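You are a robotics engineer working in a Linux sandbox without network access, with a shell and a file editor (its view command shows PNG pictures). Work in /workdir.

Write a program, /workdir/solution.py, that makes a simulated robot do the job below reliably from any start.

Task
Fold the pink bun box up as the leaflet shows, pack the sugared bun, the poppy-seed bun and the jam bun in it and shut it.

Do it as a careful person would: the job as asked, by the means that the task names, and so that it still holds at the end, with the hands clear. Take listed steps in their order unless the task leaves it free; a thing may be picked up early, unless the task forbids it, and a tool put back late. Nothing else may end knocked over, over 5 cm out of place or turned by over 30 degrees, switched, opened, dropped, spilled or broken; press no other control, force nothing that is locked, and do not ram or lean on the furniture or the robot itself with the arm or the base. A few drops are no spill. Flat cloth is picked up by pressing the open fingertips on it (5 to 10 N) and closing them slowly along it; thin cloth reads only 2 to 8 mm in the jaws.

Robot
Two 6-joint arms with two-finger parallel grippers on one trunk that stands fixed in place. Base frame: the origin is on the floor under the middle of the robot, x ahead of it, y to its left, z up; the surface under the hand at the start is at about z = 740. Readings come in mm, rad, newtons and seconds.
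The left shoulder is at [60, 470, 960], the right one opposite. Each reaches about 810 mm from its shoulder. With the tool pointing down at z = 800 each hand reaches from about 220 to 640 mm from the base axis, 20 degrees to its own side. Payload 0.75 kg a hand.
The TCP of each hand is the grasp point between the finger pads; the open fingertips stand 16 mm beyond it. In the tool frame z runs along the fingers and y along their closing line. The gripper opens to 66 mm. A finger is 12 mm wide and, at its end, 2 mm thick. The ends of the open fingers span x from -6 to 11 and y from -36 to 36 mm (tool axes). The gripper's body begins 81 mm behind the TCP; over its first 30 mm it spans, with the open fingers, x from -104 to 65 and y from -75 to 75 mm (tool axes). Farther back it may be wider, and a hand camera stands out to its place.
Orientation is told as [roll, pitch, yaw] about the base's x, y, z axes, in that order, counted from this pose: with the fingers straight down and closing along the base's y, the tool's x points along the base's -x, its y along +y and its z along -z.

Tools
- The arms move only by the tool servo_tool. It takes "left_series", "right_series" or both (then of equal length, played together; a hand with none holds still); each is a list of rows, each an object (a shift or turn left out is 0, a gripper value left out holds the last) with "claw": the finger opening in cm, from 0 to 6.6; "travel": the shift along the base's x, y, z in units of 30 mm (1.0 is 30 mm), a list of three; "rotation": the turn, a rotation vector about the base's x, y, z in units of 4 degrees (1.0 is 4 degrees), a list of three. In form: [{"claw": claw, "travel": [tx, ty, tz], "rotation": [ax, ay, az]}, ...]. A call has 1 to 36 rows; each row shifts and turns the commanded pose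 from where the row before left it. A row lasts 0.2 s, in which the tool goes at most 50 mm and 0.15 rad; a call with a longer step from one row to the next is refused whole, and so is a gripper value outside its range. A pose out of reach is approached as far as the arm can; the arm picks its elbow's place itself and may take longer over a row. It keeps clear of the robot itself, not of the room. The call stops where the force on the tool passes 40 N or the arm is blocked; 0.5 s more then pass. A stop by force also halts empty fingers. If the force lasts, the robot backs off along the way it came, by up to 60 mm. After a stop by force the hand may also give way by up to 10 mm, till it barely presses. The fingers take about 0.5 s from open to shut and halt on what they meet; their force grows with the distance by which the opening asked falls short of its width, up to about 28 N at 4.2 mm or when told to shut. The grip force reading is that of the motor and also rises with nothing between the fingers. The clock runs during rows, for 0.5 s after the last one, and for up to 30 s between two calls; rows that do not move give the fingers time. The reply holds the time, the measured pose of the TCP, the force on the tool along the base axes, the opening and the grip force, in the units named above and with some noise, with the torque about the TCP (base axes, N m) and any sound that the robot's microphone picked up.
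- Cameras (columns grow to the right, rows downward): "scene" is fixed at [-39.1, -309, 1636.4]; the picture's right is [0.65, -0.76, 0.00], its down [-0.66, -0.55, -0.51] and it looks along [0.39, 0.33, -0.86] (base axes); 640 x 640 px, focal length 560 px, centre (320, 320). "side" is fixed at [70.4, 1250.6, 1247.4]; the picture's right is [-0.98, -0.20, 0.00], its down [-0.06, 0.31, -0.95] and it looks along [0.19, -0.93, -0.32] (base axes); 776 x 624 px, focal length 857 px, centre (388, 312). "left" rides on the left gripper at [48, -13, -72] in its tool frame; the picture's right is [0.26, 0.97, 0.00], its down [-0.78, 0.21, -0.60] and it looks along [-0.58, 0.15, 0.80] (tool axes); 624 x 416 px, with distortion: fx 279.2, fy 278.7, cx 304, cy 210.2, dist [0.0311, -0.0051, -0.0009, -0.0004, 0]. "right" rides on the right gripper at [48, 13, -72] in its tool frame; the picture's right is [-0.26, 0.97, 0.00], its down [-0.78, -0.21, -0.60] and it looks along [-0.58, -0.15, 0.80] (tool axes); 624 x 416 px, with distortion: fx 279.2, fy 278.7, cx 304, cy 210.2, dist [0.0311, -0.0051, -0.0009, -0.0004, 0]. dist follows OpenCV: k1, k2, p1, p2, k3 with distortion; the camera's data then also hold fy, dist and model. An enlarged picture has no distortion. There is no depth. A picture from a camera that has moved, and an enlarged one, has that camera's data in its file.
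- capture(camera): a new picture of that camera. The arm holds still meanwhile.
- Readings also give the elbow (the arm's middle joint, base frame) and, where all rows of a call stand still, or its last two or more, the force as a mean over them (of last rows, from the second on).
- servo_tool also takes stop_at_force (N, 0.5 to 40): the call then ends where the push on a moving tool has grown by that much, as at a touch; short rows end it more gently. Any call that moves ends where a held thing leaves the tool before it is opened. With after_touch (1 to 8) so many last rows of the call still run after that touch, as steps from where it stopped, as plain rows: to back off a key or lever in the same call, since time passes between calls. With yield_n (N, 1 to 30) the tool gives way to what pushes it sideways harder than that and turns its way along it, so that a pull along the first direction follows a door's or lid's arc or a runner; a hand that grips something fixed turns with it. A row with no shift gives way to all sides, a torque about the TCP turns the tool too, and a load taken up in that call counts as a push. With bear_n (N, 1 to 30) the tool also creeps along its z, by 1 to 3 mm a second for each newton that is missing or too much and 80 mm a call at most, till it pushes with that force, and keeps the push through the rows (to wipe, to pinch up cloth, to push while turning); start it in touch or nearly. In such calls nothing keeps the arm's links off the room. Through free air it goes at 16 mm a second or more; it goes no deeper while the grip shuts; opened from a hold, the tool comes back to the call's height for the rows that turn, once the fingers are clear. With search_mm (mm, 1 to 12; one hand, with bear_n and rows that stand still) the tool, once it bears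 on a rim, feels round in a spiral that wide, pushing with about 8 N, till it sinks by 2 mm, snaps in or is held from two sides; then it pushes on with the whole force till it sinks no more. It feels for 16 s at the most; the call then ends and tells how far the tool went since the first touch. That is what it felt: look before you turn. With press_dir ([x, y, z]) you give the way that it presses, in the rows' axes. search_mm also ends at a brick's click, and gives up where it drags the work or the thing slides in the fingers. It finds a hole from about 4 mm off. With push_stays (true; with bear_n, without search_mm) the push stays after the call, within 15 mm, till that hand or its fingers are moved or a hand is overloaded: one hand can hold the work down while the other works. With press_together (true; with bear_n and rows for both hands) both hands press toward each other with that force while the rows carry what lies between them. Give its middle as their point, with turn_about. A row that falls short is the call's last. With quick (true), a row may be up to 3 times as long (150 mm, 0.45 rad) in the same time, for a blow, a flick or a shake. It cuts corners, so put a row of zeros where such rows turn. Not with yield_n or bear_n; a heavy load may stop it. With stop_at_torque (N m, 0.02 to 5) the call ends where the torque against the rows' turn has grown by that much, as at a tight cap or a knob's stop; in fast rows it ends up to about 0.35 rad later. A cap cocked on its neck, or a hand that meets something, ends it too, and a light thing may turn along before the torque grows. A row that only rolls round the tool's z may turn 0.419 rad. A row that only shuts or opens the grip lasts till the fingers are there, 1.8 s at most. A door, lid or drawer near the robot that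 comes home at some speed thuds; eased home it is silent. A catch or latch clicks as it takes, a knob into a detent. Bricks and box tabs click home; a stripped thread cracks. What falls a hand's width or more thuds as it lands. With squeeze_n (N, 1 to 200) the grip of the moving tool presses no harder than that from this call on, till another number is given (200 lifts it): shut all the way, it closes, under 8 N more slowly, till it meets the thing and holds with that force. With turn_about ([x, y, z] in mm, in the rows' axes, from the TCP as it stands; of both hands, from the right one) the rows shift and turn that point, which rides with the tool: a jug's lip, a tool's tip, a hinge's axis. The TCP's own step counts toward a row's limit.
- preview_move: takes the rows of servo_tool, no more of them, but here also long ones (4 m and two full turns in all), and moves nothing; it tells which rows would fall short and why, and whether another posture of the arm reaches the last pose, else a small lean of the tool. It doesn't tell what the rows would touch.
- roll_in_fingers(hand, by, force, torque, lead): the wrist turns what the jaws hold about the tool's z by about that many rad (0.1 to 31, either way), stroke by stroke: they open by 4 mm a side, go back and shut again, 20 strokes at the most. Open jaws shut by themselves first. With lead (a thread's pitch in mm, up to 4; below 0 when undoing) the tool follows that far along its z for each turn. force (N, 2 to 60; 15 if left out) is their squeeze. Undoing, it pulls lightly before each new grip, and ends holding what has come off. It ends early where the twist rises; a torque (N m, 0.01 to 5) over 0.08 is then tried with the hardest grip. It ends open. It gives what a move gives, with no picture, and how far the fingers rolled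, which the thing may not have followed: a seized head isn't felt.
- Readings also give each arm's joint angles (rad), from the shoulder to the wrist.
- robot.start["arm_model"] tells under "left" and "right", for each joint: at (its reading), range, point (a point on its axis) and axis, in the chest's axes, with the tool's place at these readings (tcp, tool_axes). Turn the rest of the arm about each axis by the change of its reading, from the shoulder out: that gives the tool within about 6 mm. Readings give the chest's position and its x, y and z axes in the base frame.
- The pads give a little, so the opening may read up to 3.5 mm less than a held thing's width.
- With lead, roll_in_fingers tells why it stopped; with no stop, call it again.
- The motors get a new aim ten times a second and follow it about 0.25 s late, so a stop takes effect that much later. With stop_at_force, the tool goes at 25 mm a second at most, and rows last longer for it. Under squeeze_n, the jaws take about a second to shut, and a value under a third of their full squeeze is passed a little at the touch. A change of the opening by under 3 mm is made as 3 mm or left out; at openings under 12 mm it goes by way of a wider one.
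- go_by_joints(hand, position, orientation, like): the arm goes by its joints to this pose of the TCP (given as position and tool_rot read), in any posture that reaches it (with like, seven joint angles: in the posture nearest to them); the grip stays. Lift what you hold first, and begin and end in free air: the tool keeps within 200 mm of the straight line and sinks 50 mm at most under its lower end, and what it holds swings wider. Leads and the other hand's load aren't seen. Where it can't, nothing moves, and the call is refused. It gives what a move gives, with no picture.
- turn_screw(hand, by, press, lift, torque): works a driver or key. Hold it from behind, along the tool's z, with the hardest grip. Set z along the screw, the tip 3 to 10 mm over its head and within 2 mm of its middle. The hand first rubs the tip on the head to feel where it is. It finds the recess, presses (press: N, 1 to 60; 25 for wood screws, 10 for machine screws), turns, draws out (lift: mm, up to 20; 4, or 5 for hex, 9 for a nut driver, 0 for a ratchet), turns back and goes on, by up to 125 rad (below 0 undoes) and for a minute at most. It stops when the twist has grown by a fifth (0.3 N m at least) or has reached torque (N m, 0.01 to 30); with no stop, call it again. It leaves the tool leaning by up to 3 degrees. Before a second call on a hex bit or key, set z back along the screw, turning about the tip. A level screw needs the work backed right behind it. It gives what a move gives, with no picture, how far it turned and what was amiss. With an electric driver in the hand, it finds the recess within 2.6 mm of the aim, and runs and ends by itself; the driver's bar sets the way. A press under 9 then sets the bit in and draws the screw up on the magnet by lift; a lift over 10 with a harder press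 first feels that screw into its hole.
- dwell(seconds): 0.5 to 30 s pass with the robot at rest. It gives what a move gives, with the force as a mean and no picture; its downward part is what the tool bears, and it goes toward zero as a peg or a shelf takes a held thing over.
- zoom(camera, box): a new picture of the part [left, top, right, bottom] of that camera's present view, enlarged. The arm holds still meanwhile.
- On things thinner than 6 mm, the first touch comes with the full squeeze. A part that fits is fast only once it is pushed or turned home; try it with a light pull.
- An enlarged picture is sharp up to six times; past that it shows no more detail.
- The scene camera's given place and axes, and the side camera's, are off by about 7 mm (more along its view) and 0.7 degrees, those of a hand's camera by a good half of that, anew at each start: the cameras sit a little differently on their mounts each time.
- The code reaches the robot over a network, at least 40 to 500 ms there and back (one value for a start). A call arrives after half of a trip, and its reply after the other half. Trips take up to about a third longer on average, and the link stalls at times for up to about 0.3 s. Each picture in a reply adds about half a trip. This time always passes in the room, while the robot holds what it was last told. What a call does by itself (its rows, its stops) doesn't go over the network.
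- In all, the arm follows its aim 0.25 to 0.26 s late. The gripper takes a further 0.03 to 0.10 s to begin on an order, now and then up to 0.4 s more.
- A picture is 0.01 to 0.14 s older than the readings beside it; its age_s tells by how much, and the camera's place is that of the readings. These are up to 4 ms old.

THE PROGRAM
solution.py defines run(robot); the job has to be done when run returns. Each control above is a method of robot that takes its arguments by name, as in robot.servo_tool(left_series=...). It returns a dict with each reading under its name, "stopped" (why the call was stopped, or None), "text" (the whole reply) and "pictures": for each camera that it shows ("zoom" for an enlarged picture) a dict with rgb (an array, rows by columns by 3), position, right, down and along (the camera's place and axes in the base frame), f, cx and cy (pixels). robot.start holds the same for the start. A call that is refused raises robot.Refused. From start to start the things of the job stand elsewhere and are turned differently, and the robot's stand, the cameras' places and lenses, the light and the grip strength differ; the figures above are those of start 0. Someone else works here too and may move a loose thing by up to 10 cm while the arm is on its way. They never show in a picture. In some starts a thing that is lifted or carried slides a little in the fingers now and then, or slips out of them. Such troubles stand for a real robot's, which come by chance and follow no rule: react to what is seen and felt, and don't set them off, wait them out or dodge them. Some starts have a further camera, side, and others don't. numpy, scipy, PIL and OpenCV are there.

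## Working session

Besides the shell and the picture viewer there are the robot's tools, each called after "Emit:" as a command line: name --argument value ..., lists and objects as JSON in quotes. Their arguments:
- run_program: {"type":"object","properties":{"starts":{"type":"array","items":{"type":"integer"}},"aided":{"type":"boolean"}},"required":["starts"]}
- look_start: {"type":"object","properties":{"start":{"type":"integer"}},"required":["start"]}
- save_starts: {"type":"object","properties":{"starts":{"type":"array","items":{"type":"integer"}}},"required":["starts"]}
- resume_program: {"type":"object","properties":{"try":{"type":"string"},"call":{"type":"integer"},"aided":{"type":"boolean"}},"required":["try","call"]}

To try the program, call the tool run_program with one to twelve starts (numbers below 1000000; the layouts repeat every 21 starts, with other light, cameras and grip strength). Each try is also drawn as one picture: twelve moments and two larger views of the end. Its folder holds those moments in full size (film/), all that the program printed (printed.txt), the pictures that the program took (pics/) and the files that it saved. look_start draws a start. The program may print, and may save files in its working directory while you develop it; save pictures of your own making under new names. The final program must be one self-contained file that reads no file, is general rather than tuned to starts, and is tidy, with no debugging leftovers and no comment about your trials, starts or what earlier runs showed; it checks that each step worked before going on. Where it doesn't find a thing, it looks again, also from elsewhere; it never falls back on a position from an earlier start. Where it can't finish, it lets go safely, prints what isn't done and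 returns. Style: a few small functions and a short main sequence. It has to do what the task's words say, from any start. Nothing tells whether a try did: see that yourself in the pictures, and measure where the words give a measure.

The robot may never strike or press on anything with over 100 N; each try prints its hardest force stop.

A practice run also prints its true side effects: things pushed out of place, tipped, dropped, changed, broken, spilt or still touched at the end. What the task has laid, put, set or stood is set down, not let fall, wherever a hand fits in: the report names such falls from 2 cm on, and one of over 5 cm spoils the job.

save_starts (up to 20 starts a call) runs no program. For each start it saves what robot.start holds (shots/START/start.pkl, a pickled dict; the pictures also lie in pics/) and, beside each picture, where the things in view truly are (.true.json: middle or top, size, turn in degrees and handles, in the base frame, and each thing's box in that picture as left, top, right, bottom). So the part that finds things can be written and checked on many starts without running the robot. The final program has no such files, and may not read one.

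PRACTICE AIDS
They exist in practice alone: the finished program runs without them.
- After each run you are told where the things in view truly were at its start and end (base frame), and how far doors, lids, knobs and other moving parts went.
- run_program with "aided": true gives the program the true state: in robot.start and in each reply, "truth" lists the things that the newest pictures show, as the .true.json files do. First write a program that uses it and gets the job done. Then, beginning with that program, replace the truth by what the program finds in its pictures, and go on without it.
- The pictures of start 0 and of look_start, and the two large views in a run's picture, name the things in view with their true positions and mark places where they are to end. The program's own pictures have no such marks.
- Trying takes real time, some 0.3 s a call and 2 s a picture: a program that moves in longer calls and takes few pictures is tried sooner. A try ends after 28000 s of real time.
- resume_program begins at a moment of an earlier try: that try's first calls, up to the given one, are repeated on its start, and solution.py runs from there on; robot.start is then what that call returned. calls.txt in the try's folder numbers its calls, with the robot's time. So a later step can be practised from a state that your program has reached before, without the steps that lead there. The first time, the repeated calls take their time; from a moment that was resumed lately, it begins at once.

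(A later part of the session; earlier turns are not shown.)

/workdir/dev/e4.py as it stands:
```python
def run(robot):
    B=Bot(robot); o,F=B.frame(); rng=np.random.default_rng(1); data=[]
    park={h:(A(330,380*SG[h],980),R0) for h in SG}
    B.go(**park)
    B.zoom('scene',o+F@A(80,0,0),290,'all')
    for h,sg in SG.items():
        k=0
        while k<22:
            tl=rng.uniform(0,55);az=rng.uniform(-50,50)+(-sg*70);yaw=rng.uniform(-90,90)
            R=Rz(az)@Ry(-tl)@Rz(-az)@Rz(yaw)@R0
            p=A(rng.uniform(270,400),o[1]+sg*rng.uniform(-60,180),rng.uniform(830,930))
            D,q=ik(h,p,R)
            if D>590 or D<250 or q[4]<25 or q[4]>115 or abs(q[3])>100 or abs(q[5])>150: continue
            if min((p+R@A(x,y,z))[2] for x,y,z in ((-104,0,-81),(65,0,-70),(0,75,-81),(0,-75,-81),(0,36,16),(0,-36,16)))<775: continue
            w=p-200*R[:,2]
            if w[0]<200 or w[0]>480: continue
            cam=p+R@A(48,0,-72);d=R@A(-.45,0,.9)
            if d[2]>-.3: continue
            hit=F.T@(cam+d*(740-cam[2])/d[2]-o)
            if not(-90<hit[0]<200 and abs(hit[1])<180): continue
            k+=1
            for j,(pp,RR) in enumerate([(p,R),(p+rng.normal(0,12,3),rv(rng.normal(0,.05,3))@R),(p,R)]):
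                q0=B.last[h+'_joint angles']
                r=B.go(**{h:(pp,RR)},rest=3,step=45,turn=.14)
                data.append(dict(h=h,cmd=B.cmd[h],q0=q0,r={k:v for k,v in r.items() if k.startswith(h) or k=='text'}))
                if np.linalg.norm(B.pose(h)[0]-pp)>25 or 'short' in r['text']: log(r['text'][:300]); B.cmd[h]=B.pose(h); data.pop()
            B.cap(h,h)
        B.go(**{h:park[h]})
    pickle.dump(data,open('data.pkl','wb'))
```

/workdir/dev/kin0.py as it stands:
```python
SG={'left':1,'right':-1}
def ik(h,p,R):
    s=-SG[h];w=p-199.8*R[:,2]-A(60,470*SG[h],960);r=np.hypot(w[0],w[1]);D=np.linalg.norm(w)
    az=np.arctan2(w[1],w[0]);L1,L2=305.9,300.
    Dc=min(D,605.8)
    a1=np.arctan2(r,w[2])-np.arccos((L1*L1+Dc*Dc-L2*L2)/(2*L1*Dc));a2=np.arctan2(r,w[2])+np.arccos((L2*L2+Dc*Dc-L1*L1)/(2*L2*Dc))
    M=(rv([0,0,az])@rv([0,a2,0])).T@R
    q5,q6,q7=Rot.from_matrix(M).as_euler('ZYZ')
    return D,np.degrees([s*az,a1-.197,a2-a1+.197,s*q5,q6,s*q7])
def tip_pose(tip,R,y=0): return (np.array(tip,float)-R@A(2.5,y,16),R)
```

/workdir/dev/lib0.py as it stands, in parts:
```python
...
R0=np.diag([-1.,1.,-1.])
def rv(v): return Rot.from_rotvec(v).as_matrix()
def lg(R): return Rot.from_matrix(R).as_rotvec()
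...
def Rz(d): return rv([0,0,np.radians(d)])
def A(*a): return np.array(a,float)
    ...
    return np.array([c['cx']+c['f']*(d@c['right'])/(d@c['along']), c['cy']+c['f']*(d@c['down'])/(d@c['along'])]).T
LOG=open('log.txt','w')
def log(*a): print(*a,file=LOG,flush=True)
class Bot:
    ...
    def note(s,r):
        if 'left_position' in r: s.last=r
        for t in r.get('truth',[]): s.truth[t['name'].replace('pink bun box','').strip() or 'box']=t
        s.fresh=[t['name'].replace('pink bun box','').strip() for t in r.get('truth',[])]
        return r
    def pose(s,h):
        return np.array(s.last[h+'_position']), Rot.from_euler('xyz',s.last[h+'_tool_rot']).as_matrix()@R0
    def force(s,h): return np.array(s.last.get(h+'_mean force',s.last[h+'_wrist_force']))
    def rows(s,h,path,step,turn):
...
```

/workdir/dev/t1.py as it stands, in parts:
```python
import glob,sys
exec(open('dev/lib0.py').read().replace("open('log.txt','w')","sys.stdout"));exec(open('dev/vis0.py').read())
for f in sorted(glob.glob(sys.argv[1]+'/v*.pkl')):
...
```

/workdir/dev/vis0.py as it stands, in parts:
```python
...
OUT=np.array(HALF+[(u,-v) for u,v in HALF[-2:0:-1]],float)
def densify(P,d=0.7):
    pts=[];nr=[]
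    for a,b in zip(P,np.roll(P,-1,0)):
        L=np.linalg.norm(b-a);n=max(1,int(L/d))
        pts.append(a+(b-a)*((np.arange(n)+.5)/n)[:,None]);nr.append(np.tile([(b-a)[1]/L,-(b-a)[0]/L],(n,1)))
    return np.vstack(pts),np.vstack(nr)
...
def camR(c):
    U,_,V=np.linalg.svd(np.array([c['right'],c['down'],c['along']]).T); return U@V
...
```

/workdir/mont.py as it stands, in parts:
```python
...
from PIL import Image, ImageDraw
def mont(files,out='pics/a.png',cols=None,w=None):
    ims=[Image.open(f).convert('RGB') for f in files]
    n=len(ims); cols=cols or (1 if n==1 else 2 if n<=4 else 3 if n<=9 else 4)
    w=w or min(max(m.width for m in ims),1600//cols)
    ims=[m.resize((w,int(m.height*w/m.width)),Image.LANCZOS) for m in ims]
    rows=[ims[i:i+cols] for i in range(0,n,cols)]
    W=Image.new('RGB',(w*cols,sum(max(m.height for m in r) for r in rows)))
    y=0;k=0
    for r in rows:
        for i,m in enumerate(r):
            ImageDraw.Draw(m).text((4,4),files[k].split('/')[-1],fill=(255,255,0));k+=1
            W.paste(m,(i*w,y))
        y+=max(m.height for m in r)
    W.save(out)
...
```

```bash
cd /workdir; cat >> dev/kin0.py <<'E'
def fk(h,q):
    s=-SG[h];p=A(60,470*SG[h],960);R=np.eye(3);ax=[];pt=[]
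    for a,qq,d in zip(([0,0,s],[0,1,0],[0,1,0],[0,0,s],[0,1,0],[0,0,s]),q,([0,0,0],[60,0,300],[0,0,200],[0,0,100],[0,0,104.7],[0,0,95.1])):
        ax.append(R@a);pt.append(p);R=R@rv(np.array(a)*qq);p=p+R@d
    J=np.array([np.r_[np.cross(a,p-c)/1000,a] for a,c in zip(ax,pt)]).T
    return p,R,J,np.array(pt),np.array(ax)
E
cat > dev/t2.py <<'E'
import glob,sys
exec(open('dev/lib0.py').read().replace("open('log.txt','w')","sys.stdout"));exec(open('dev/kin0.py').read())
import matplotlib
E
python3 -c "import matplotlib; print(matplotlib.__version__)"
cat > dev/t2.py <<'E'
import glob,sys
exec(open('dev/lib0.py').read().replace("open('log.txt','w')","sys.stdout"));exec(open('dev/kin0.py').read())
np.set_printoptions(precision=2)
for run in sorted(glob.glob('runs/007*')):
  data=pickle.load(open(run+'/data.pkl','rb'))
  for h in SG:
    E=[];T=[];S=[];Q=[];FE=[];G=[]
    for d in data:
        if d['h']!=h: continue
        r=d['r'];q=np.delete(r[h+'_joint angles'],2);q0=np.delete(d['q0'],2)
        p,R,J,pt,ax=fk(h,q);FE.append(p-r[h+'_position'])
        qc=np.radians(ik(h,*d['cmd'])[1]); 
        qm=np.radians(ik(h,np.array(r[h+'_position']),Rot.from_euler('xyz',r[h+'_tool_rot']).as_matrix()@R0)[1])
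        if abs(qm-q).max()>.05: continue
        E.append(qc-qm);T.append(-J.T@np.r_[r[h+'_mean force'],r[h+'_ft_torque']]);S.append(q-q0);Q.append(q)
        ms=[(0.8,(pt[1]+pt[2])/2),(0.8,(pt[2]+pt[4])/2),(0.9,pt[4]*.45+p*.55)]
        G.append([sum(m*9.81*np.cross(c-pt[j],[0,0,1])@ax[j]/1000 for (m,c),k in zip(ms,(1,2,5)) if k>=j) for j in range(6)])
    E,T,S,Q,G=map(np.array,(E,T,S,Q,G))
    print(run,h,len(E),'fk err',np.mean(FE,0),np.std(FE,0))
    for j in range(6):
        X=np.c_[E[:,j],G[:,j],np.ones(len(E))];c=np.linalg.lstsq(X,T[:,j],rcond=None)[0]
        m=abs(S[:,j])>.03
        X2=np.c_[np.sign(S[m,j]),G[m,j],np.ones(m.sum())];c2=np.linalg.lstsq(X2,E[m,j]*1000,rcond=None)[0]
        print(j,'kp,g,c',c,'res %.2f'%np.std(T[:,j]-X@c),'| mrad fric,g,c',c2,'res %.2f'%np.std(E[m,j]*1000-X2@c2),m.sum(),'G',G[:,j].mean().round(1))
E
python3 dev/t2.py
```

```text
runs/007_start13 left 66 fk err [ 0.28 -0.34 -0.15] [0.25 0.25 0.31]
0 kp,g,c [-1.82  0.    0.05] res 0.29 | mrad fric,g,c [3.6  0.   2.01] res 8.24 30 G 0.0
1 kp,g,c [17.18 -0.01 -0.34] res 0.44 | mrad fric,g,c [ 9.06  3.3  25.52] res 2.88 27 G -6.6
2 kp,g,c [102.02   0.13   0.85] res 1.06 | mrad fric,g,c [ 5.7   0.07 -5.73] res 6.50 46 G -3.4
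3 kp,g,c [-0.03  0.01  0.  ] res 0.18 | mrad fric,g,c [ 0.37 39.6  -8.5 ] res 24.07 48 G 0.2
4 kp,g,c [-0.48  0.18 -0.02] res 0.87 | mrad fric,g,c [ 0.78 21.4  -0.64] res 10.57 47 G -0.0
5 kp,g,c [ 0.1 -0.   0. ] res 0.06 | mrad fric,g,c [ 2.91  0.   -2.59] res 28.08 48 G -0.0
runs/007_start13 right 66 fk err [ 0.18  0.37 -0.34] [0.36 0.25 0.42]
0 kp,g,c [7.36 0.   0.01] res 0.52 | mrad fric,g,c [ 3.59  0.   -4.69] res 6.11 32 G 0.0
1 kp,g,c [12.78 -0.09 -0.93] res 0.63 | mrad fric,g,c [14.07  3.66 21.93] res 5.27 32 G -8.2
2 kp,g,c [80.76  1.13  4.45] res 1.28 | mrad fric,g,c [8.41 4.06 9.67] res 9.52 43 G -3.7
3 kp,g,c [ 0.41  0.1  -0.01] res 0.16 | mrad fric,g,c [ 4.4  -4.6  10.72] res 19.91 51 G 0.1
4 kp,g,c [-17.73   1.25   0.24] res 1.20 | mrad fric,g,c [ 0.62 18.98  3.23] res 13.36 48 G -0.2
5 kp,g,c [-0.43  0.   -0.  ] res 0.06 | mrad fric,g,c [ -0.16   0.   -14.87] res 19.30 56 G -0.0
runs/007_start14 left 66 fk err [ 0.26 -0.28 -0.15] [0.28 0.27 0.29]
0 kp,g,c [-1.71  0.    0.05] res 0.33 | mrad fric,g,c [3.55 0.   3.09] res 7.77 29 G 0.0
1 kp,g,c [15.92  0.01 -0.29] res 0.45 | mrad fric,g,c [ 8.61  3.03 28.13] res 3.75 27 G -6.2
2 kp,g,c [108.72   0.48   2.12] res 1.07 | mrad fric,g,c [  7.34  -5.58 -26.13] res 6.60 40 G -3.3
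3 kp,g,c [-0.33  0.01  0.01] res 0.19 | mrad fric,g,c [  0.09  49.35 -11.95] res 26.29 52 G 0.2
4 kp,g,c [-3.75  0.3  -0.07] res 0.89 | mrad fric,g,c [ 0.39 27.61 -2.56] res 9.18 48 G -0.0
5 kp,g,c [-0.03 -0.    0.01] res 0.04 | mrad fric,g,c [ 2.02 -0.   -1.14] res 31.32 50 G -0.0
runs/007_start14 right 66 fk err [ 0.16  0.32 -0.28] [0.36 0.3  0.4 ]
0 kp,g,c [ 2.22  0.   -0.02] res 0.52 | mrad fric,g,c [ 1.51  0.   -4.3 ] res 5.40 35 G 0.0
1 kp,g,c [-1.85 -0.04 -0.66] res 0.62 | mrad fric,g,c [15.29  2.57 10.91] res 6.47 32 G -8.5
2 kp,g,c [59.68  0.76  3.05] res 1.59 | mrad fric,g,c [ 9.07 20.05 70.13] res 12.93 48 G -3.8
3 kp,g,c [ 0.37  0.14 -0.01] res 0.14 | mrad fric,g,c [ 4.33 -1.86 18.87] res 16.82 52 G 0.1
4 kp,g,c [-12.43   0.71   0.14] res 1.39 | mrad fric,g,c [ 0.72 17.78  2.61] res 15.04 53 G -0.2
5 kp,g,c [0.34 0.   0.01] res 0.07 | mrad fric,g,c [  0.96  -0.   -17.48] res 17.01 55 G -0.0
runs/007_start7 left 66 fk err [ 0.19 -0.33 -0.2 ] [0.31 0.27 0.37]
0 kp,g,c [3.5  0.   0.01] res 0.34 | mrad fric,g,c [3.8  0.   6.07] res 7.67 31 G 0.0
1 kp,g,c [12.11  0.04 -0.06] res 0.54 | mrad fric,g,c [12.17 10.08 77.46] res 6.21 27 G -7.0
2 kp,g,c [75.64  0.52  2.08] res 1.46 | mrad fric,g,c [  7.31  -2.74 -16.62] res 9.46 47 G -3.4
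3 kp,g,c [-0.33 -0.02  0.02] res 0.20 | mrad fric,g,c [ 1.83 40.72 -7.38] res 22.29 55 G 0.2
4 kp,g,c [ 3.21 -0.21 -0.06] res 1.08 | mrad fric,g,c [-0.52 21.09 -5.65] res 12.18 49 G -0.0
5 kp,g,c [0.27 0.   0.  ] res 0.07 | mrad fric,g,c [ 1.97 -0.   -3.26] res 24.08 53 G -0.0
runs/007_start7 right 66 fk err [ 0.16  0.3  -0.2 ] [0.37 0.27 0.42]
0 kp,g,c [ 3.56 -0.    0.04] res 0.34 | mrad fric,g,c [ 2.56  0.   -3.88] res 7.61 37 G 0.0
1 kp,g,c [ 3.34  0.   -0.27] res 0.50 | mrad fric,g,c [13.08  4.17 27.83] res 7.80 36 G -7.4
2 kp,g,c [71.25  0.02  0.93] res 1.34 | mrad fric,g,c [ 9.54  6.31 10.91] res 12.39 44 G -3.6
3 kp,g,c [0.17 0.07 0.  ] res 0.15 | mrad fric,g,c [ 2.25 -8.26 -0.64] res 21.23 45 G 0.1
4 kp,g,c [-17.67  -0.01   0.15] res 1.11 | mrad fric,g,c [ 1.89 -9.94  5.25] res 14.24 50 G -0.1
5 kp,g,c [-0.47  0.    0.  ] res 0.05 | mrad fric,g,c [-2.95  0.   -4.65] res 20.20 56 G -0.0Traceback (most recent call last):
  File "<string>", line 1, in <module>
    import matplotlib; print(matplotlib.__version__)
    ^^^^^^^^^^^^^^^^^
ModuleNotFoundError: No module named 'matplotlib'
```

```bash
cd /workdir; cat > dev/t2.py <<'E'
import glob,sys
exec(open('dev/lib0.py').read().replace("open('log.txt','w')","sys.stdout"));exec(open('dev/kin0.py').read())
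np.set_printoptions(precision=2)
data=pickle.load(open('runs/007_start14/data.pkl','rb'))
for d in data[:30]:
        h=d['h']
        r=d['r'];q=np.delete(r[h+'_joint angles'],2);q0=np.delete(d['q0'],2)
        p,R,J,pt,ax=fk(h,q)
        qc=np.radians(ik(h,*d['cmd'])[1]); RM=Rot.from_euler('xyz',r[h+'_tool_rot']).as_matrix()@R0
        qm=np.radians(ik(h,np.array(r[h+'_position']),RM)[1])
        print(''.join('+' if x>.004 else '-' if x<-.004 else '0' for x in q-q0),((qc-qm)*1000).round().astype(int),-J.T@np.r_[r[h+'_mean force'],r[h+'_ft_torque']],(r[h+'_position']-d['cmd'][0]).round(1),np.degrees(lg(RM@d['cmd'][1].T)).round(1))
print(data[3]['r']['text'])
E
python3 dev/t2.py
```

```text
++---- [ 11  12  -4 -65 -17  58] [ 0.3  -0.32 -1.77 -0.21 -1.01 -0.11] [-3.1  4.2  1.2] [-0.   1.9  0.1]
+-+-++ [ 14 -10  10 -58 -11  66] [-0.04 -0.37  1.42  0.17  0.94  0.06] [ 0.3  1.8 -4.1] [ 0.4  1.7 -0.5]
00-+-- [  2  14  -9 -46 -13  46] [-0.09 -0.33 -1.65 -0.17 -0.88 -0.02] [-5.3  2.8  1.2] [ 0.2  1.3 -0.4]
++-+++ [  8  16 -17 -24  -1  30] [ 0.05 -0.19 -1.92  0.03 -1.07  0.08] [-2.   4.7  1.9] [-0.1  0.7 -0.4]
00-+++ [  8  17 -20 -17   0  25] [ 0.04 -0.42 -2.02  0.1  -1.09  0.1 ] [-1.5  5.5  2. ] [-0.1  0.5 -0.4]
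000--- [  8  13  -4 -24 -10  22] [ 0.23  0.38 -0.33  0.01 -0.38 -0.04] [-0.4  2.7  4.1] [-0.2  0.7  0. ]
--++++ [-2 -3  0  6 -1 -6] [ 0.55 -0.24  1.67 -0.08  1.18  0.09] [-0.7  0.5 -1.9] [ 0.4  0.2 -0. ]
0+-0+- [  1  19 -18   2   3 -15] [-0.53 -0.31 -1.8   0.17 -1.01 -0.05] [-3.2  2.9  2.7] [0.2 0.1 0.8]
0-+0-+ [ -2   0  -1   5   0 -10] [ 0.48 -0.21  1.65 -0.23  1.13  0.03] [-0.8  0.3 -0.8] [0.3 0.2 0.3]
+-++-+ [ -6  -3   6  35   1 -36] [ 0.71 -0.24  1.52 -0.06  0.99  0.06] [ 0.6  1.4 -2. ] [ 1.3 -0.   0.3]
+-+--+ [ -7   0   4  29   4 -35] [ 0.75 -0.29  1.47 -0.05  0.98  0.03] [ 0.7  0.5 -0.6] [ 0.9 -0.2  0.5]
-+-++- [-12  17 -13  29  10 -38] [-0.67 -0.23 -1.65  0.21 -0.88 -0.01] [-4.   1.9  1.1] [ 0.9 -0.3  0.5]
-+--++ [ -8  20 -20  17   3 -18] [-0.07 -0.53 -2.01  0.15 -1.04  0.04] [-5.1  2.4  1.9] [ 0.7 -0.4  0. ]
0-++-- [-12   0  -5  26   1 -29] [ 0.02 -0.15  1.67 -0.12  1.03 -0.01] [-2.6  0.8 -2.3] [ 1.2 -0.1  0.1]
0+--++ [ -7  20 -22  17   5 -22] [-0.16 -0.37 -1.81  0.04 -0.98 -0.  ] [-5.   2.8  1.7] [ 0.7 -0.4  0.4]
++--0+ [ -8  13 -15  26 -10 -17] [ 0.   -0.52 -2.13  0.01 -1.31  0.05] [-3.3  4.4  1.7] [ 1.3 -0.5 -0. ]
++-++- [ -4  12 -15  23  -5 -25] [ 0.16 -0.49 -2.23  0.09 -1.46 -0.04] [-1.5  4.9  1.4] [ 1.1 -0.5  0.8]
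0-+--+ [-11 -13   0  25 -12 -20] [ 0.01 -0.18  1.94  0.04  1.41  0.07] [-3.5  1.5 -7. ] [ 1.8  0.1 -0.1]
--++-- [-11  11 -10  22  17 -37] [ 0.62 -0.52  1.23 -0.27  0.98 -0.02] [-3.6  1.7 -1.4] [1.5 0.1 0.5]
--++-- [ -9  11 -12  17  17 -34] [ 0.74 -0.4   1.42 -0.3   0.91  0.01] [-3.3  1.8 -1.6] [1.3 0.2 0.7]
++--++ [ -4  33 -29  12  26 -26] [-0.45 -0.03 -1.52  0.43 -0.64  0.02] [-2.8  4.8  2.9] [ 1.  -0.6  1.2]
+---+- [ 10  -3  -4 -20  -5   8] [ 0.17  0.01  1.86 -0.1   1.17 -0.1 ] [-1.4  2.3 -2.3] [-0.3  1.1  0.7]
0+--+- [ 10  22 -26 -18   4  12] [ 0.08 -0.28 -1.82 -0.09 -1.05 -0.11] [-4.2  5.1  2. ] [-0.6  0.6  0.4]
0-++-+ [  9   0  -4 -15  -8  19] [ 0.04 -0.16  1.71  0.03  1.11  0.03] [-1.4  3.1 -1.4] [-0.   0.9 -0.1]
--++-- [  6   9  -4 -11 -12   3] [ 0.21  0.15  1.06 -0.25  0.57 -0.01] [-1.1  0.3  3.8] [-0.7  0.4  0.2]
-+++-- [ 1 22 -9 -8 -9  0] [ 0.03  0.71  0.84 -0.32 -0.14 -0.02] [-1.8 -0.7  7.2] [-0.8 -0.2  0.1]
+---++ [ 11  -3 -21 -21  -3  14] [ 0.02 -1.28 -1.02  0.37  0.21  0.01] [-4.   3.8 -4. ] [-0.3  1.3  0.7]
++--++ [ 11  16 -22 -23   4  21] [-0.11 -0.38 -1.93  0.05 -1.09  0.04] [-2.4  4.6  1.3] [-0.6  0.8  0.1]
++---0 [ 14  12 -14 -25  -3  24] [ 0.13 -0.24 -1.21  0.06 -0.79 -0.  ] [-0.8  4.4  1.6] [-0.6  1.   0.1]
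000+++ [  7  11  -1 -16  -4  17] [-0.05  0.78  0.46  0.04  0.05  0.04] [0.2 0.1 4.8] [-0.8  0.3 -0.2]
time: 10.8
left_position: [327.0, 72.9, 872.2]
left_tool_rot: [-0.042, -0.306, -0.618]
left_wrist_force: [-3.0, 4.8, 0.7]
left_mean force: [-3.32, 5.41, 0.55]
left_ft_torque: [-0.07, -0.08, -0.08]
left_width: 66.0
left_grip_force: 0.0
left_joint angles: [1.011, 0.368, 0.0, 1.749, -0.115, 0.73, 0.461]
left_elbow: [147.1, 331.1, 1218.0]
right_position: [330.2, -378.1, 981.2]
right_tool_rot: [-0.002, 0.0, -0.003]
right_wrist_force: [3.2, 1.6, 0.7]
right_mean force: [3.34, 1.56, 0.19]
right_ft_torque: [0.04, 0.03, -0.1]
right_width: 66.0
right_grip_force: 0.0
right_joint angles: [0.328, -0.204, 0.0, 2.061, -0.002, 1.285, 0.332]
right_elbow: [58.0, -471.0, 1265.9]
left joints allow a turn about the tool's z of: [3.491, -2.618]
chest position: [0.0, -0.1, 959.9]
chest axes: [[1.0, 0.0, 0.0], [0.0, 1.0, 0.0], [0.0, 0.0, 1.0]]
```

```bash
cd /workdir; cat > dev/t2.py <<'E'
import glob,sys
from scipy.optimize import least_squares
exec(open('dev/lib0.py').read().replace("open('log.txt','w')","sys.stdout"));exec(open('dev/kin0.py').read())
np.set_printoptions(precision=1)
for run in sorted(glob.glob('runs/007*')):
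  data=pickle.load(open(run+'/data.pkl','rb'))
  for h in SG:
    C=[];QM=[];S=[];G=[];T=[]
    for i,d in enumerate(data):
        if d['h']!=h: continue
        r=d['r'];q=np.delete(r[h+'_joint angles'],2);q0=np.delete(d['q0'],2)
        p,R,J,pt,ax=fk(h,q)
        qm=np.radians(ik(h,np.array(r[h+'_position']),Rot.from_euler('xyz',r[h+'_tool_rot']).as_matrix()@R0)[1])
        if abs(qm-q).max()>.05 or i%3==0: continue
        C.append(d['cmd']);QM.append(qm);S.append(q-q0)
        ms=[(0.8,(pt[1]+pt[2])/2),(0.8,(pt[2]+pt[4])/2),(0.9,pt[4]*.45+p*.55)]
        G.append([sum(m*9.81*np.cross(c-pt[j],[0,0,1])@ax[j]/1000 for (m,c),k in zip(ms,(1,2,5)) if k>=j) for j in range(6)])
        T.append(-fk(h,q)[2].T@np.r_[r[h+'_mean force'],np.cross(-.2*R[:,2],r[h+'_mean force'])])
    QM,S,G,T=map(np.array,(QM,S,G,T));M=abs(S)>.004
    def E(x): return (np.array([np.radians(ik(h,p+x[:3],R@rv(x[3:6]/1000))[1]) for p,R in C])-QM)*1000
    def res(x): return (E(x)-np.sign(S)*x[6:12]-G*x[12:18])*M
    x=least_squares(lambda x:np.r_[res(x).ravel(),x[12:]*.1],np.zeros(18),loss='soft_l1',f_scale=2).x
    print(run,h,'off',x[:6],'fric',x[6:12],'grav',x[12:],'res',np.sqrt((res(x)**2).sum(0)/M.sum(0)))
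    e=E(x)
    print('   kp',[np.linalg.lstsq(np.c_[e[:,j]/1000,G[:,j],np.ones(len(e))],T[:,j],rcond=None)[0].round(2) for j in range(3)])
E
python3 dev/t2.py
```

```text
runs/007_start13 left off [  1.5  -0.4   8.5  18.  -14.8  -0.9] fric [ 3.  10.8  6.8  2.   2.5  5.5] grav [ 0.   2.6  2.   8.3 14.1  0. ] res [2.6 2.7 4.9 4.2 3.7 5.2]
   kp [array([34.3,  0. ,  0. ]), array([84.8, -0.2, -0.1]), array([61.1, -0. ,  0.3])]
runs/007_start13 right off [  0.4   3.3   8.3 -14.5 -14.1   1.4] fric [ 3.4 12.9  8.1  2.7  1.7  5.8] grav [0.  2.3 3.6 8.5 3.6 0. ] res [2.6 3.6 5.1 4.1 3.3 5. ]
   kp [array([40.4, -0. , -0.1]), array([82.3, -0.3, -0.8]), array([57.3, -0.1,  0.1])]
runs/007_start14 left off [  1.8  -1.    9.   19.8 -14.4  -1.9] fric [ 3.2 10.6  7.5  2.7  2.9  3.8] grav [ 0.   2.   3.3  7.4 15.4  0. ] res [1.9 2.8 5.  4.1 4.5 5.1]
   kp [array([31.2,  0. ,  0. ]), array([83.8, -0.1, -0.1]), array([64.6,  0. ,  0.7])]
runs/007_start14 right off [  1.1   1.5   7.9 -10.  -19.9  -0.5] fric [ 1.3 12.3  6.2  2.2 -0.   5.1] grav [0.  2.9 2.2 9.5 5.2 0. ] res [3.  3.7 6.3 4.6 4.1 4.8]
   kp [array([21.1,  0. ,  0. ]), array([84.8, -0.3, -0.4]), array([51.5,  0.1,  0.6])]
runs/007_start7 left off [  2.2  -0.3  10.4  21.  -11.7   0.7] fric [ 3.3 11.4  8.7  2.2  1.9  5.4] grav [ 0.   2.   3.6  9.2 11.9  0. ] res [3.2 4.4 8.5 3.8 5.9 5.1]
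   kp [array([26.5,  0. , -0. ]), array([77.1, -0.2, -0.7]), array([43.6, -0. ,  0.3])]
runs/007_start7 right off [ -1.3   1.7   6.9 -14.5 -15.3  -2.3] fric [ 3.5 12.1  7.9  1.   2.2  2.9] grav [-0.   2.7  2.   9.7 -8.   0. ] res [3.9 5.1 8.9 3.8 5.1 5.5]
   kp [array([23.1,  0. , -0. ]), array([69.2, -0.2, -0.2]), array([39.9, -0.1, -0.2])]
```

```bash
cd /workdir; cat > dev/t1.py <<'E'
import glob,sys
exec(open('dev/lib0.py').read().replace("open('log.txt','w')","sys.stdout"));exec(open('dev/vis0.py').read())
fs=sorted(glob.glob('runs/007_start14/v*right.pkl'))[:4]+sorted(glob.glob('runs/007_start13/v*.pkl'))[21:25]+sorted(glob.glob('runs/007_start7/v*.pkl'))[21:25]
out=[]
for f in fs:
    pic=pickle.load(open(f,'rb'))['pic']
    im=cv2.GaussianBlur(pic['rgb'].astype(np.float32),(0,0),0.8)+4
    a=np.log(im[...,0]/im[...,1])
    g=cv2.applyColorMap(np.clip((a+.2)/.7*255,0,255).astype(np.uint8),cv2.COLORMAP_JET)
    out.append(cv2.resize(np.hstack([pic['rgb'][...,::-1],g]),None,fx=.42,fy=.42))
cv2.imwrite('pics/a.png',np.vstack([np.hstack(out[i:i+3]) for i in range(0,12,3)]))
E
python3 dev/t1.py
```

```text
(no output)
```

View /workdir/pics/a.png

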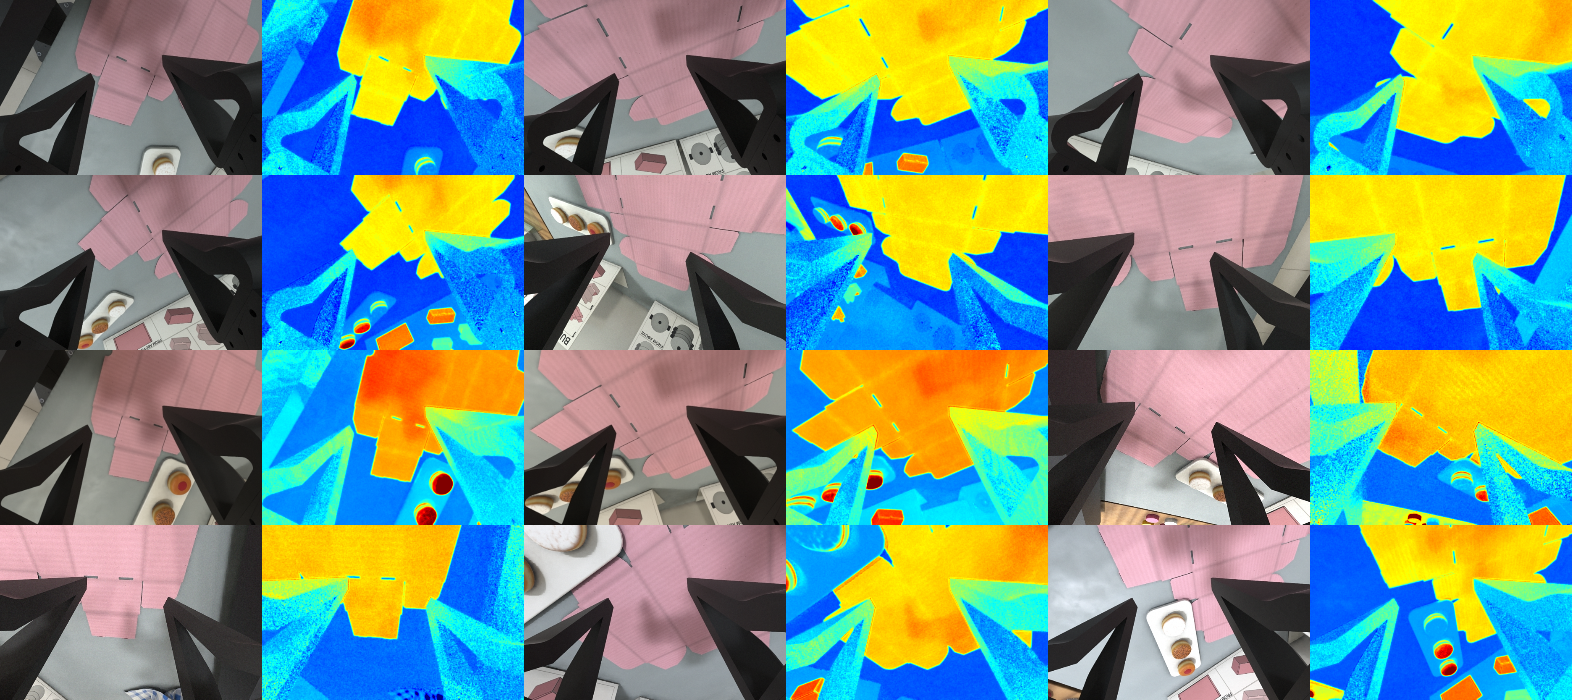

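```bash
cd /workdir; cat >> dev/vis0.py <<'E'
from scipy.ndimage import map_coordinates
def project(P,pc,Rc,c):
    d=(P-pc)@Rc;z=np.maximum(d[...,2],20);x,y=d[...,0]/z,d[...,1]/z
    k1,k2,p1,p2,_=c.get('dist',[0]*5);r=np.minimum(x*x+y*y,3);g=1+k1*r+k2*r*r
    return np.stack([c['cx']+c['f']*(x*g+2*p1*x*y+p2*(r+2*x*x)),c['cy']+c.get('fy',c['f'])*(y*g+p1*(r+2*y*y)+2*p2*x*y)],-1)
def feats(rgb):
    im=cv2.GaussianBlur(rgb.astype(np.float32),(0,0),0.7)
    g=im.mean(2);a=(im[...,0]-im[...,1])/(g+15)
    dark=cv2.dilate(cv2.morphologyEx((g<58).astype(np.uint8),cv2.MORPH_OPEN,np.ones((4,4))),np.ones((3,3))).astype(np.float32)
    return a,dark
def find_edges(ft,q,n,S):
    a,dark=ft;t=np.arange(-S-3,S+3.01,.5);pts=q[:,None]+n[:,None]*t[None,:,None];co=[pts[...,1],pts[...,0]]
    pa=map_coordinates(a,co,order=1,mode='nearest');pd=map_coordinates(dark,co,order=0,cval=1)
    k=np.exp(-(np.arange(-6,7)/3)**2/2)*np.arange(-6,7);k/=abs(k).sum()/2
    g=-cv2.filter2D(pa,-1,k[None])[:,6:-6];bad=cv2.dilate(pd,np.ones((1,13)))[:,6:-6];t=t[6:-6]
    sc=np.where(bad>0,0,g);i=np.argmax(sc*(1-.5*(t/S)**2),1);r=np.arange(len(q))
    i=np.clip(i,1,len(t)-2);y0,y1,y2=g[r,i-1],g[r,i],g[r,i+1]
    return t[i]+.25*np.clip((y0-y2)/np.minimum(y0-2*y1+y2,-1e-6),-2,2),(sc[r,i]>.1)&(bad[:,len(t)//2]==0)
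SP,SN=densify(OUT,4)
def fit_cam(pic,o,F,pc=None,Rc=None):
    ft=feats(pic['rgb']);P=np.c_[SP,np.full(len(SP),1.5)]@F.T+o;N=np.c_[SN,np.zeros(len(SP))]@F.T;T=np.cross([0,0,1],N)
    if pc is None: pc,Rc=np.array(pic['position']),camR(pic)
    cam=lambda x:(pc+x[3:],rv(x[:3]/1000)@Rc)
    x=np.zeros(6)
    for S in (30,20,12,6,3,3):
        q=project(P,*cam(x),pic);t=project(P+T,*cam(x),pic)-q;t/=np.linalg.norm(t,axis=1)[:,None]+1e-9;n=t[:,::-1]*[1,-1]
        n*=np.sign(((project(P+N,*cam(x),pic)-q)*n).sum(1))[:,None]
        d,ok=find_edges(ft,q,n,S);tq=(q+n*d[:,None])[ok]
        f=lambda x:((project(P[ok],*cam(x),pic)-tq)*n[ok]).sum(1)
        r=least_squares(lambda x:np.r_[f(x),x[:3]/25*S/10,x[3:]/8*S/10],x,loss='cauchy',f_scale=S/5,max_nfev=15);x=r.x
    e=f(x)
    return *cam(x),r.jac[:-6].T@r.jac[:-6],ok.sum(),(abs(e)<1).sum(),(P[ok],tq,n[ok])
E
cat > dev/t1.py <<'E'
import glob,sys
exec(open('dev/lib0.py').read().replace("open('log.txt','w')","sys.stdout"));exec(open('dev/kin0.py').read());exec(open('dev/vis0.py').read())
out={}
for run in sorted(glob.glob('runs/007*')):
  data=pickle.load(open(run+'/data.pkl','rb'))
  for i,f in enumerate(sorted(glob.glob(run+'/v*.pkl'))[1:]):
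    d=pickle.load(open(f,'rb'));pic=d['pic'];b=d['truth']['box']
    h='left' if 'left' in f else 'right'
    o=np.array(b['centre'])*[1,1,0]+[0,0,740];F=Rz(b['yaw']+90)
    p,R,H,n,inl,m=fit_cam(pic,o,F)
    dR=R@camR(pic).T
    tp=np.array(d['read'][h+'_position']);TR=Rot.from_euler('xyz',d['read'][h+'_tool_rot']).as_matrix()@R0
    tip=p+dR@(tp-pic['position'])
    q=np.delete(d['read'][h+'_joint angles'],2)
    if '14' in run: print(f[-13:-4],n,inl,'dR',np.degrees(lg(dR)),'tool',TR.T@np.degrees(lg(dR)),'dTCP',tip-tp,'tool',TR.T@(tip-tp),np.degrees(q).round())
    pic.pop('rgb')
    out.setdefault((run,h),[]).append(dict(q=q,p=tp,R=TR,pic=pic,m=m,n=n,inl=inl,dq=q-np.delete(data[3*i+2]['q0'],2),cam=(p,R)))
pickle.dump(out,open('dev/cal.pkl','wb'))
E
time python3 dev/t1.py
```

```text
/v02_left 116 115 dR [-0.7  1.  -0.2] tool [ 1.2 -0.2 -0.3] dTCP [-0.9  3.8 -4.5] tool [ 5.2 -0.3  2.9] [ 52.  19. 105. -22.  32.   4.]
/v03_left 156 154 dR [-0.9  0.9 -0.3] tool [ 1.2  0.2 -0.1] dTCP [-0.3  2.6 -3. ] tool [2.6 2.  2.3] [ 58.  21. 100.  -7.  42.  27.]
/v04_left 201 194 dR [-1.9 -0.5  0.1] tool [1.9 0.4 0.4] dTCP [ 1.9 -3.1  1.9] tool [-0.2 -4.  -0.6] [ 30.  14. 104.  32.  60.  37.]
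/v05_left 213 212 dR [-0.9 -0.3  0.5] tool [ 0.9  0.6 -0.2] dTCP [ 4.5 -1.1  1.4] tool [-0.6 -4.7 -0.8] [ 36.   8. 117.  40.  43.  71.]
/v06_left 129 126 dR [-1.6  0.1 -0.1] tool [0.6 1.5 0.2] dTCP [ 1.3 -1.2  0.2] tool [ 0.6 -1.7 -0. ] [ 30.  13. 109.  12.  56.  88.]
/v07_left 155 152 dR [-0.6  0.7 -0.4] tool [-0.3  0.9  0.2] dTCP [ 1.8  1.5 -1.4] tool [-2.3 -0.4  1.3] [ 50.  31.  82.   0.  56. 105.]
/v08_left 117 108 dR [-1.2 -0.5  0.9] tool [1.5 0.7 0. ] dTCP [ 8.2 -1.   2.4] tool [-1.  -7.9 -3.2] [ 37.  18. 120.  62.  50.  51.]
/v09_left 143 142 dR [-1.4  0.9 -0. ] tool [ 1.6  0.3 -0.1] dTCP [-2.  -2.7 -0.1] tool [ 0.8 -3.3  0.2] [ 41.  16. 107.   3.  53.  18.]
/v10_left 211 208 dR [-2.  -0.5  1. ] tool [ 1.7 -1.6 -0.1] dTCP [ 3.3 -3.6  4.6] tool [-4.5 -4.5 -2. ] [ 27.  13. 122.  52.  52. -31.]
/v11_left 204 195 dR [-1.5  1.1 -0.4] tool [ 1.9 -0.1  0.3] dTCP [-2.1 -0.6 -1.4] tool [ 1.4 -1.6  1.6] [53. 19. 98.  6. 59. 11.]
/v12_left 192 189 dR [-1.9  1.1 -0.6] tool [ 2.2 -0.7  0.4] dTCP [-2.3 -0.6 -1. ] tool [ 1.3 -2.   1.1] [44. 19. 91.  8. 63. -8.]
/v13_left 129 128 dR [-0.5  0.7  0.1] tool [-0.2  0.8 -0.2] dTCP [ 1.5  1.1 -2.2] tool [-1.6  0.1  2.4] [ 50.   8. 118.  -9.  44. 103.]
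/v14_left 264 261 dR [-1.1 -1.3  1.4] tool [2.2 0.2 0.2] dTCP [ 8.9 -0.5  4.1] tool [-0.4 -9.5 -2.4] [ 15.  11. 129.  73.  56.  26.]
/v15_left 165 163 dR [-1.4  0.3 -0. ] tool [1.3 0.5 0. ] dTCP [-0.5 -3.  -1.5] tool [ 1.  -2.7  1.8] [ 40.   6. 118.   7.  54.  47.]
/v16_left 183 182 dR [-1.1  0.7 -0.3] tool [1.  0.8 0.2] dTCP [-1.1 -2.1 -2.1] tool [ 1.5 -1.9  2.1] [45. 18. 99. -1. 59. 53.]
/v17_left 131 129 dR [-1.7  1.4 -0.4] tool [ 2.  -0.9  0.2] dTCP [-1.6  2.6 -0.8] tool [ 3.1 -0.3  0.4] [ 49.  28.  94.   5.  52. -19.]
/v18_left 129 129 dR [-1.6  1.6 -0.5] tool [ 2.1 -1.   0.3] dTCP [-1.8  1.9 -0.8] tool [ 2.5 -1.1  0.6] [ 50.  27.  92.   6.  57. -26.]
/v19_left 119 117 dR [-0.6  1.1 -0.2] tool [ 1.2 -0.  -0.3] dTCP [ 0.7  4.4 -1.9] tool [4.  2.6 0.6] [ 59.  27. 102.  -4.  30.   0.]
/v20_left 173 171 dR [-2.7 -0.3  0.6] tool [ 0.5 -2.7  0.6] dTCP [ 2.8 -2.1  5.1] tool [-5.4 -0.3 -3. ] [ 17.  26. 105.  51.  68. -85.]
/v21_left 133 133 dR [-2.  -0.7  0.4] tool [1.7 1.3 0.5] dTCP [ 4.3 -3.1  2.6] tool [ 1.4 -5.5 -1.7] [ 17.  14. 111.  37.  66.  55.]
/v22_left 197 197 dR [-0.8 -0.1  0.3] tool [ 0.7 -0.3 -0.4] dTCP [ 1.  -2.3 -0.1] tool [-0.9 -1.9  1.3] [ 43.  -2. 124.  22.  31.  26.]
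/v23_left 98 98 dR [-0.5  0.8  0.5] tool [-0.6  0.6 -0.7] dTCP [ 4.1  1.1 -0.9] tool [-1.9 -3.8  0.9] [ 41.  17. 112.  11.  40. 114.]
v24_right 156 156 dR [-0.2 -2.6  0.3] tool [-1.2 -1.8 -1.5] dTCP [-4.1  3.8  9.1] tool [ 8.8  2.3 -5.7] [ 51.  21. 100.  33.  45.  73.]
v25_right 164 160 dR [ 0.9 -2.6  1. ] tool [-0.8 -2.4 -1.4] dTCP [-9.8  6.3  9.6] tool [ 8.4  8.8 -9. ] [61. 40. 71.  2. 56. 56.]
v26_right 138 135 dR [ 0.6 -2.3  0.5] tool [ 1.6 -1.7 -0.6] dTCP [-7.5  3.6 10.5] tool [  0.9   8.7 -10.1] [54. 52. 51.  3. 76. -4.]
v27_right 200 192 dR [ 0.7 -2.7  1. ] tool [-1.3 -2.  -1.7] dTCP [-8.2  7.3  9.1] tool [ 9.4  7.8 -7.4] [ 58.  15. 106.   6.  42.  67.]
v28_right 166 165 dR [ 1.4 -2.4  1. ] tool [-0.9 -2.4 -1.4] dTCP [-13.2   2.4   9.4] tool [  7.7   9.7 -10.7] [69. 49. 53. -7. 53. 52.]
v29_right 117 117 dR [ 0.5 -2.4  0.5] tool [-2.  -1.  -1.1] dTCP [-4.8  9.6 11.3] tool [12.3  3.9 -8.8] [ 61.  37.  73.   8.  59. 108.]
v30_right 188 187 dR [ 1.1 -2.2  1.1] tool [-0.1 -2.2 -1.6] dTCP [-12.6   3.4   9.1] tool [ 4.2 11.9 -9.7] [64. 33. 86. -2. 37. 28.]
v31_right 123 123 dR [ 0.3 -2.4  0.4] tool [-0.2 -1.5 -1.8] dTCP [-10.7  -3.9   8. ] tool [ 9.2  4.7 -9.3] [55. 49. 67. 41. 31. 15.]
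v32_right 120 119 dR [ 1.1 -2.1  1.1] tool [ 1.  -1.7 -1.6] dTCP [-10.1  -1.9   8. ] tool [ -0.4   8.3 -10. ] [ 60.  51.  57.   3.  42. -17.]
v33_right 193 191 dR [-0.9 -2.6 -0.1] tool [-0.7 -2.3 -1.4] dTCP [-4.9  2.   8.5] tool [ 8.6  1.  -5. ] [45. 25. 94. 43. 47. 60.]
v34_right 156 153 dR [ 0.8 -2.5  1.3] tool [-0.7 -2.4 -1.4] dTCP [-9.1  8.5  9.2] tool [ 7.1 10.3 -9.2] [59. 29. 91. -2. 51. 54.]
v35_right 170 170 dR [ 0.2 -2.5  0.3] tool [-1.4 -1.9 -1. ] dTCP [-5.7  7.7 10.8] tool [10.5  5.6 -8.2] [56. 39. 61. 10. 67. 86.]
v36_right 136 136 dR [ 0.5 -2.6  0.6] tool [-1.  -2.1 -1.5] dTCP [-10.    6.8  10.5] tool [10.8  8.2 -8.5] [58. 39. 74.  7. 47. 67.]
v37_right 123 122 dR [ 0.7 -1.9  1.4] tool [-1.7  0.8 -1.5] dTCP [-9.2 10.5 13.3] tool [ 14.9  -0.4 -12.2] [ 56.  32.  90. -14.  34. 140.]
v38_right 215 213 dR [ 0.2 -2.6  0.1] tool [-1.2 -2.1 -1.1] dTCP [-6.6  5.1 10.6] tool [10.3  4.8 -7.1] [57. 43. 59. 19. 61. 77.]
v39_right 132 130 dR [ 0.6 -2.5  0.7] tool [-2.1 -0.9 -1.3] dTCP [-5.9  8.3 11.7] tool [12.4  2.6 -9.1] [ 62.  46.  63.   8.  57. 110.]
v40_right 135 135 dR [-0.3 -2.4 -0.6] tool [ 0.9 -2.  -1.2] dTCP [-6.6 -3.8  5.6] tool [ 8.   2.5 -4.3] [55. 64. 44. 52. 55. 15.]
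v41_right 88 85 dR [ 0.8 -2.3  1.2] tool [-2.1 -1.1 -1.3] dTCP [-7.  10.9 10.3] tool [ 11.7   5.4 -10.4] [57. 35. 82. -4. 57. 98.]
v42_right 154 153 dR [ 0.6 -2.2  1.6] tool [-1.2 -1.9 -1.7] dTCP [-15.6  10.4   9.3] tool [ 10.5  13.4 -12.3] [ 56.  22. 103. -22.  33.  70.]
v43_right 129 129 dR [-0.6 -2.4 -0.4] tool [-0.2 -2.3 -1. ] dTCP [-3.3  0.1  7.7] tool [ 7.1  1.9 -4. ] [56. 52. 56. 51. 57. 58.]
v44_right 97 96 dR [-1.3 -2.1  0.2] tool [-0.8 -2.2 -1.1] dTCP [-1.4  1.1  5.8] tool [ 5.2 -0.5 -3.2] [40. 40. 85. 53. 56. 71.]
v45_right 173 172 dR [ 0.8 -2.5  1. ] tool [-0.9 -2.1 -1.6] dTCP [-13.3   6.1   9.7] tool [ 9.2 11.3 -9.9] [59. 29. 89. -4. 35. 54.]
real	0m5.415s
user	0m5.166s
sys	0m0.309s
```

```bash
cd /workdir; cat > dev/t3.py <<'E'
import glob,sys
exec(open('dev/lib0.py').read().replace("open('log.txt','w')","sys.stdout"));exec(open('dev/kin0.py').read());exec(open('dev/vis0.py').read())
D=pickle.load(open('dev/cal.pkl','rb'))
def grav(h,q):
    p,R,J,pt,ax=fk(h,q)
    ms=[(0.8,(pt[1]+pt[2])/2),(0.8,(pt[2]+pt[4])/2),(0.9,pt[4]*.45+p*.55-R[:,0]*12)]
    return np.array([sum(m*9.81*np.cross(c-pt[j],[0,0,-1])@ax[j]/1000 for (m,c),k in zip(ms,(1,2,5)) if k>=j) for j in range(6)])
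for name,use in (('off+cam',[0,3]),('off+cam+grav',[0,1,3]),('off+cam+grav+base',[0,1,3,4]),('+lash',[0,1,2,3,4])):
  print(name)
  for (run,h),L in D.items():
    L=[d for d in L if d['inl']>.85*d['n']]
    for d in L: d['J']=fk(h,d['q'])[2];d['G']=grav(h,d['q'])
    def cam(d,X):
        t=d['J']@(X[0]+X[1]*d['G']+X[2]*np.sign(d['dq'])*(abs(d['dq'])>.004))
        b=A(60,470*SG[h],960)
        t=t+np.r_[X[4][3:]+np.cross(X[4][:3]/1000,d['p']-b),X[4][:3]]
        dR=rv(t[3:]/1000);Rc=dR@camR(d['pic']);pc=d['p']+t[:3]+dR@(d['pic']['position']-d['p'])
        return pc+d['R']@X[3][3:],rv(d['R']@X[3][:3]/1000)@Rc
    def ex(x):
        X=np.zeros((5,6));X[use]=x.reshape(-1,6);return X
    def res(x):
        X=ex(x);return np.concatenate([((project(d['m'][0][::3],*cam(d,X),d['pic'])-d['m'][1][::3])*d['m'][2][::3]).sum(1) for d in L]+[x/20])
    r=least_squares(res,np.zeros(6*len(use)),loss='soft_l1',f_scale=1,max_nfev=12);X=ex(r.x)
    E=[]
    for d in L:
        p,R=cam(d,X);p2,R2=d['cam'];l=camR(d['pic']).T@(d['p']-d['pic']['position']);E.append(np.r_[p+R@l-p2-R2@l,np.degrees(lg(R@R2.T))])
    print(run[-7:],h,'px %.2f'%np.median(abs(r.fun)),'sd',np.std(E,0),*([X[k].round().astype(int) if k!=1 else X[k] for k in use] if len(use)>2 else []))
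E
time python3 dev/t3.py
```

```text
off+cam
start13 left px 0.63 sd [1.3 1.2 1.  0.3 0.4 0.2]
start13 right px 0.39 sd [1.  0.8 0.9 0.3 0.3 0.1]
start14 left px 0.39 sd [0.6 1.1 0.6 0.2 0.1 0.1]
start14 right px 0.56 sd [0.9 1.3 0.8 0.3 0.1 0.2]
_start7 left px 0.41 sd [0.7 0.8 0.6 0.2 0.2 0.1]
_start7 right px 0.63 sd [0.7 1.6 1.1 0.3 0.2 0.2]
off+cam+grav
start13 left px 0.56 sd [1.4 1.2 1.  0.3 0.4 0.2] [  0  14  -5 -16   8   3] [  0.   -0.2  -0.4 -13.5   0.7 -21.4] [-6 -2 20  2  1  4]
start13 right px 0.38 sd [1.  0.8 0.9 0.2 0.3 0.1] [  5   2  -2 -17 -15   7] [ -0.   -0.1   1.5  -2.2   2.1 -28.4] [  5  -3 -28   3   1  -2]
start14 left px 0.35 sd [0.5 1.1 0.6 0.2 0.1 0.1] [-14   5  -3  35   4 -35] [  0.   -0.1   0.5  -7.1  -1.2 -32.6] [  5 -12   0   1  -2   1]
start14 right px 0.49 sd [0.9 1.3 0.8 0.3 0.1 0.2] [ 16  -4   3 -22 -29  20] [-0.   0.2  0.3  8.  -2.1 -4.2] [ -1 -14 -18   8   1  -9]
_start7 left px 0.37 sd [0.7 0.8 0.6 0.2 0.2 0.1] [-15 -14   5  44  -3 -62] [-0.   0.2  1.6  5.   1.  -6.3] [ 4  2 -2 -3  2  5]
_start7 right px 0.57 sd [0.5 1.5 0.9 0.3 0.2 0.1] [-19  28 -31  33  48 -25] [-0.  -1.3  1.9 -5.8  2.7  5.6] [-3  5 -1 -4  1 -3]
off+cam+grav+base
start13 left px 0.27 sd [0.9 1.  0.7 0.2 0.3 0.1] [  3   1  11 -11   3 -12] [0.  0.7 1.  2.6 2.6 8.2] [-2  1  5  1  1  3] [ -1 -14  -1   4  -3  -1]
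start13 right px 0.25 sd [1.  0.7 0.9 0.3 0.4 0.1] [ -1  44 -19 -16 -14 -12] [ -0.   -1.    4.2   4.2   1.8 -18.5] [  4   0 -11   1   2  -3] [ 21 -17   2  -3   1   1]
start14 left px 0.25 sd [0.4 0.9 0.5 0.2 0.1 0.1] [ -4  -6  12  39   2 -13] [-0.   1.   0.5  4.3  2.9 -1.7] [  5 -10  18   1  -1   0] [ -6 -10   5   4   0  -3]
start14 right px 0.23 sd [0.6 0.7 0.7 0.2 0.1 0.1] [  4  45 -33 -27 -28   0] [ 0.  -1.5  5.   5.4  0.1 -5.9] [ -3  -8  -2   5   1 -10] [15 -9  1 -9  1  2]
_start7 left px 0.28 sd [0.6 0.6 0.5 0.2 0.2 0.1] [ -4   8  -1  44  -4 -36] [-0.   0.2  1.7 11.   5.  -5.5] [ 4  4 25 -3  3  4] [-14 -13  12  -2   0  -1]
_start7 right px 0.32 sd [0.5 1.  0.8 0.2 0.2 0.1] [  0  23 -17  36  40 -22] [  0.   -0.5   2.9   7.5   3.5 -10.5] [ 2  0  6 -3  3  1] [14 -5 -5 10 -4  1]
+lash
start13 left px 0.27 sd [0.8 1.  0.7 0.2 0.3 0.1] [  3   1  10 -10   3 -13] [0.  0.6 1.2 2.9 2.6 2.6] [0 0 0 0 0 0] [-2  1  3  1  1  4] [ -1 -15  -1   4  -3  -1]
start13 right px 0.25 sd [1.  0.7 0.9 0.2 0.4 0.1] [ -2  45 -19 -16 -14  -9] [  0.   -1.1   4.    4.8   1.5 -13.5] [0 0 0 0 0 0] [  4   0 -14   1   2  -3] [ 21 -17   3  -3   1   1]
start14 left px 0.25 sd [0.4 0.9 0.5 0.2 0.1 0.1] [ -4  -8  13  39   2 -15] [ 0.   1.1  0.4  3.7  1.8 -3.2] [0 0 0 0 0 0] [  5 -10  17   1  -1   0] [ -5 -10   4   4   0  -3]
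start14 right px 0.25 sd [0.5 0.8 0.7 0.2 0.1 0.1] [  3  23 -19 -27 -25   0] [ 0.  -0.8  2.5  1.6 -2.2 -0.2] [0 0 0 0 0 0] [ -2  -8  -1   6   2 -11] [ 7 -5  3 -8  2 -1]
_start7 left px 0.26 sd [0.6 0.6 0.5 0.2 0.2 0.1] [ -7   6   1  44  -4 -31] [-0.   0.3  1.6 11.6  5.7 -4.4] [0 0 0 0 0 0] [ 4  3 30 -3  3  4] [-15 -13   9  -2   0  -1]
_start7 right px 0.33 sd [0.5 1.1 0.7 0.2 0.2 0.1] [ -3  10 -12  36  42 -10] [-0.  -0.3  2.3  3.5  2.2 -3. ] [0 0 0 0 0 0] [ 1  1 -7 -2  2  0] [ 9 -1 -4 10 -3  0]
real	0m12.374s
user	0m24.312s
sys	0m0.044s
```

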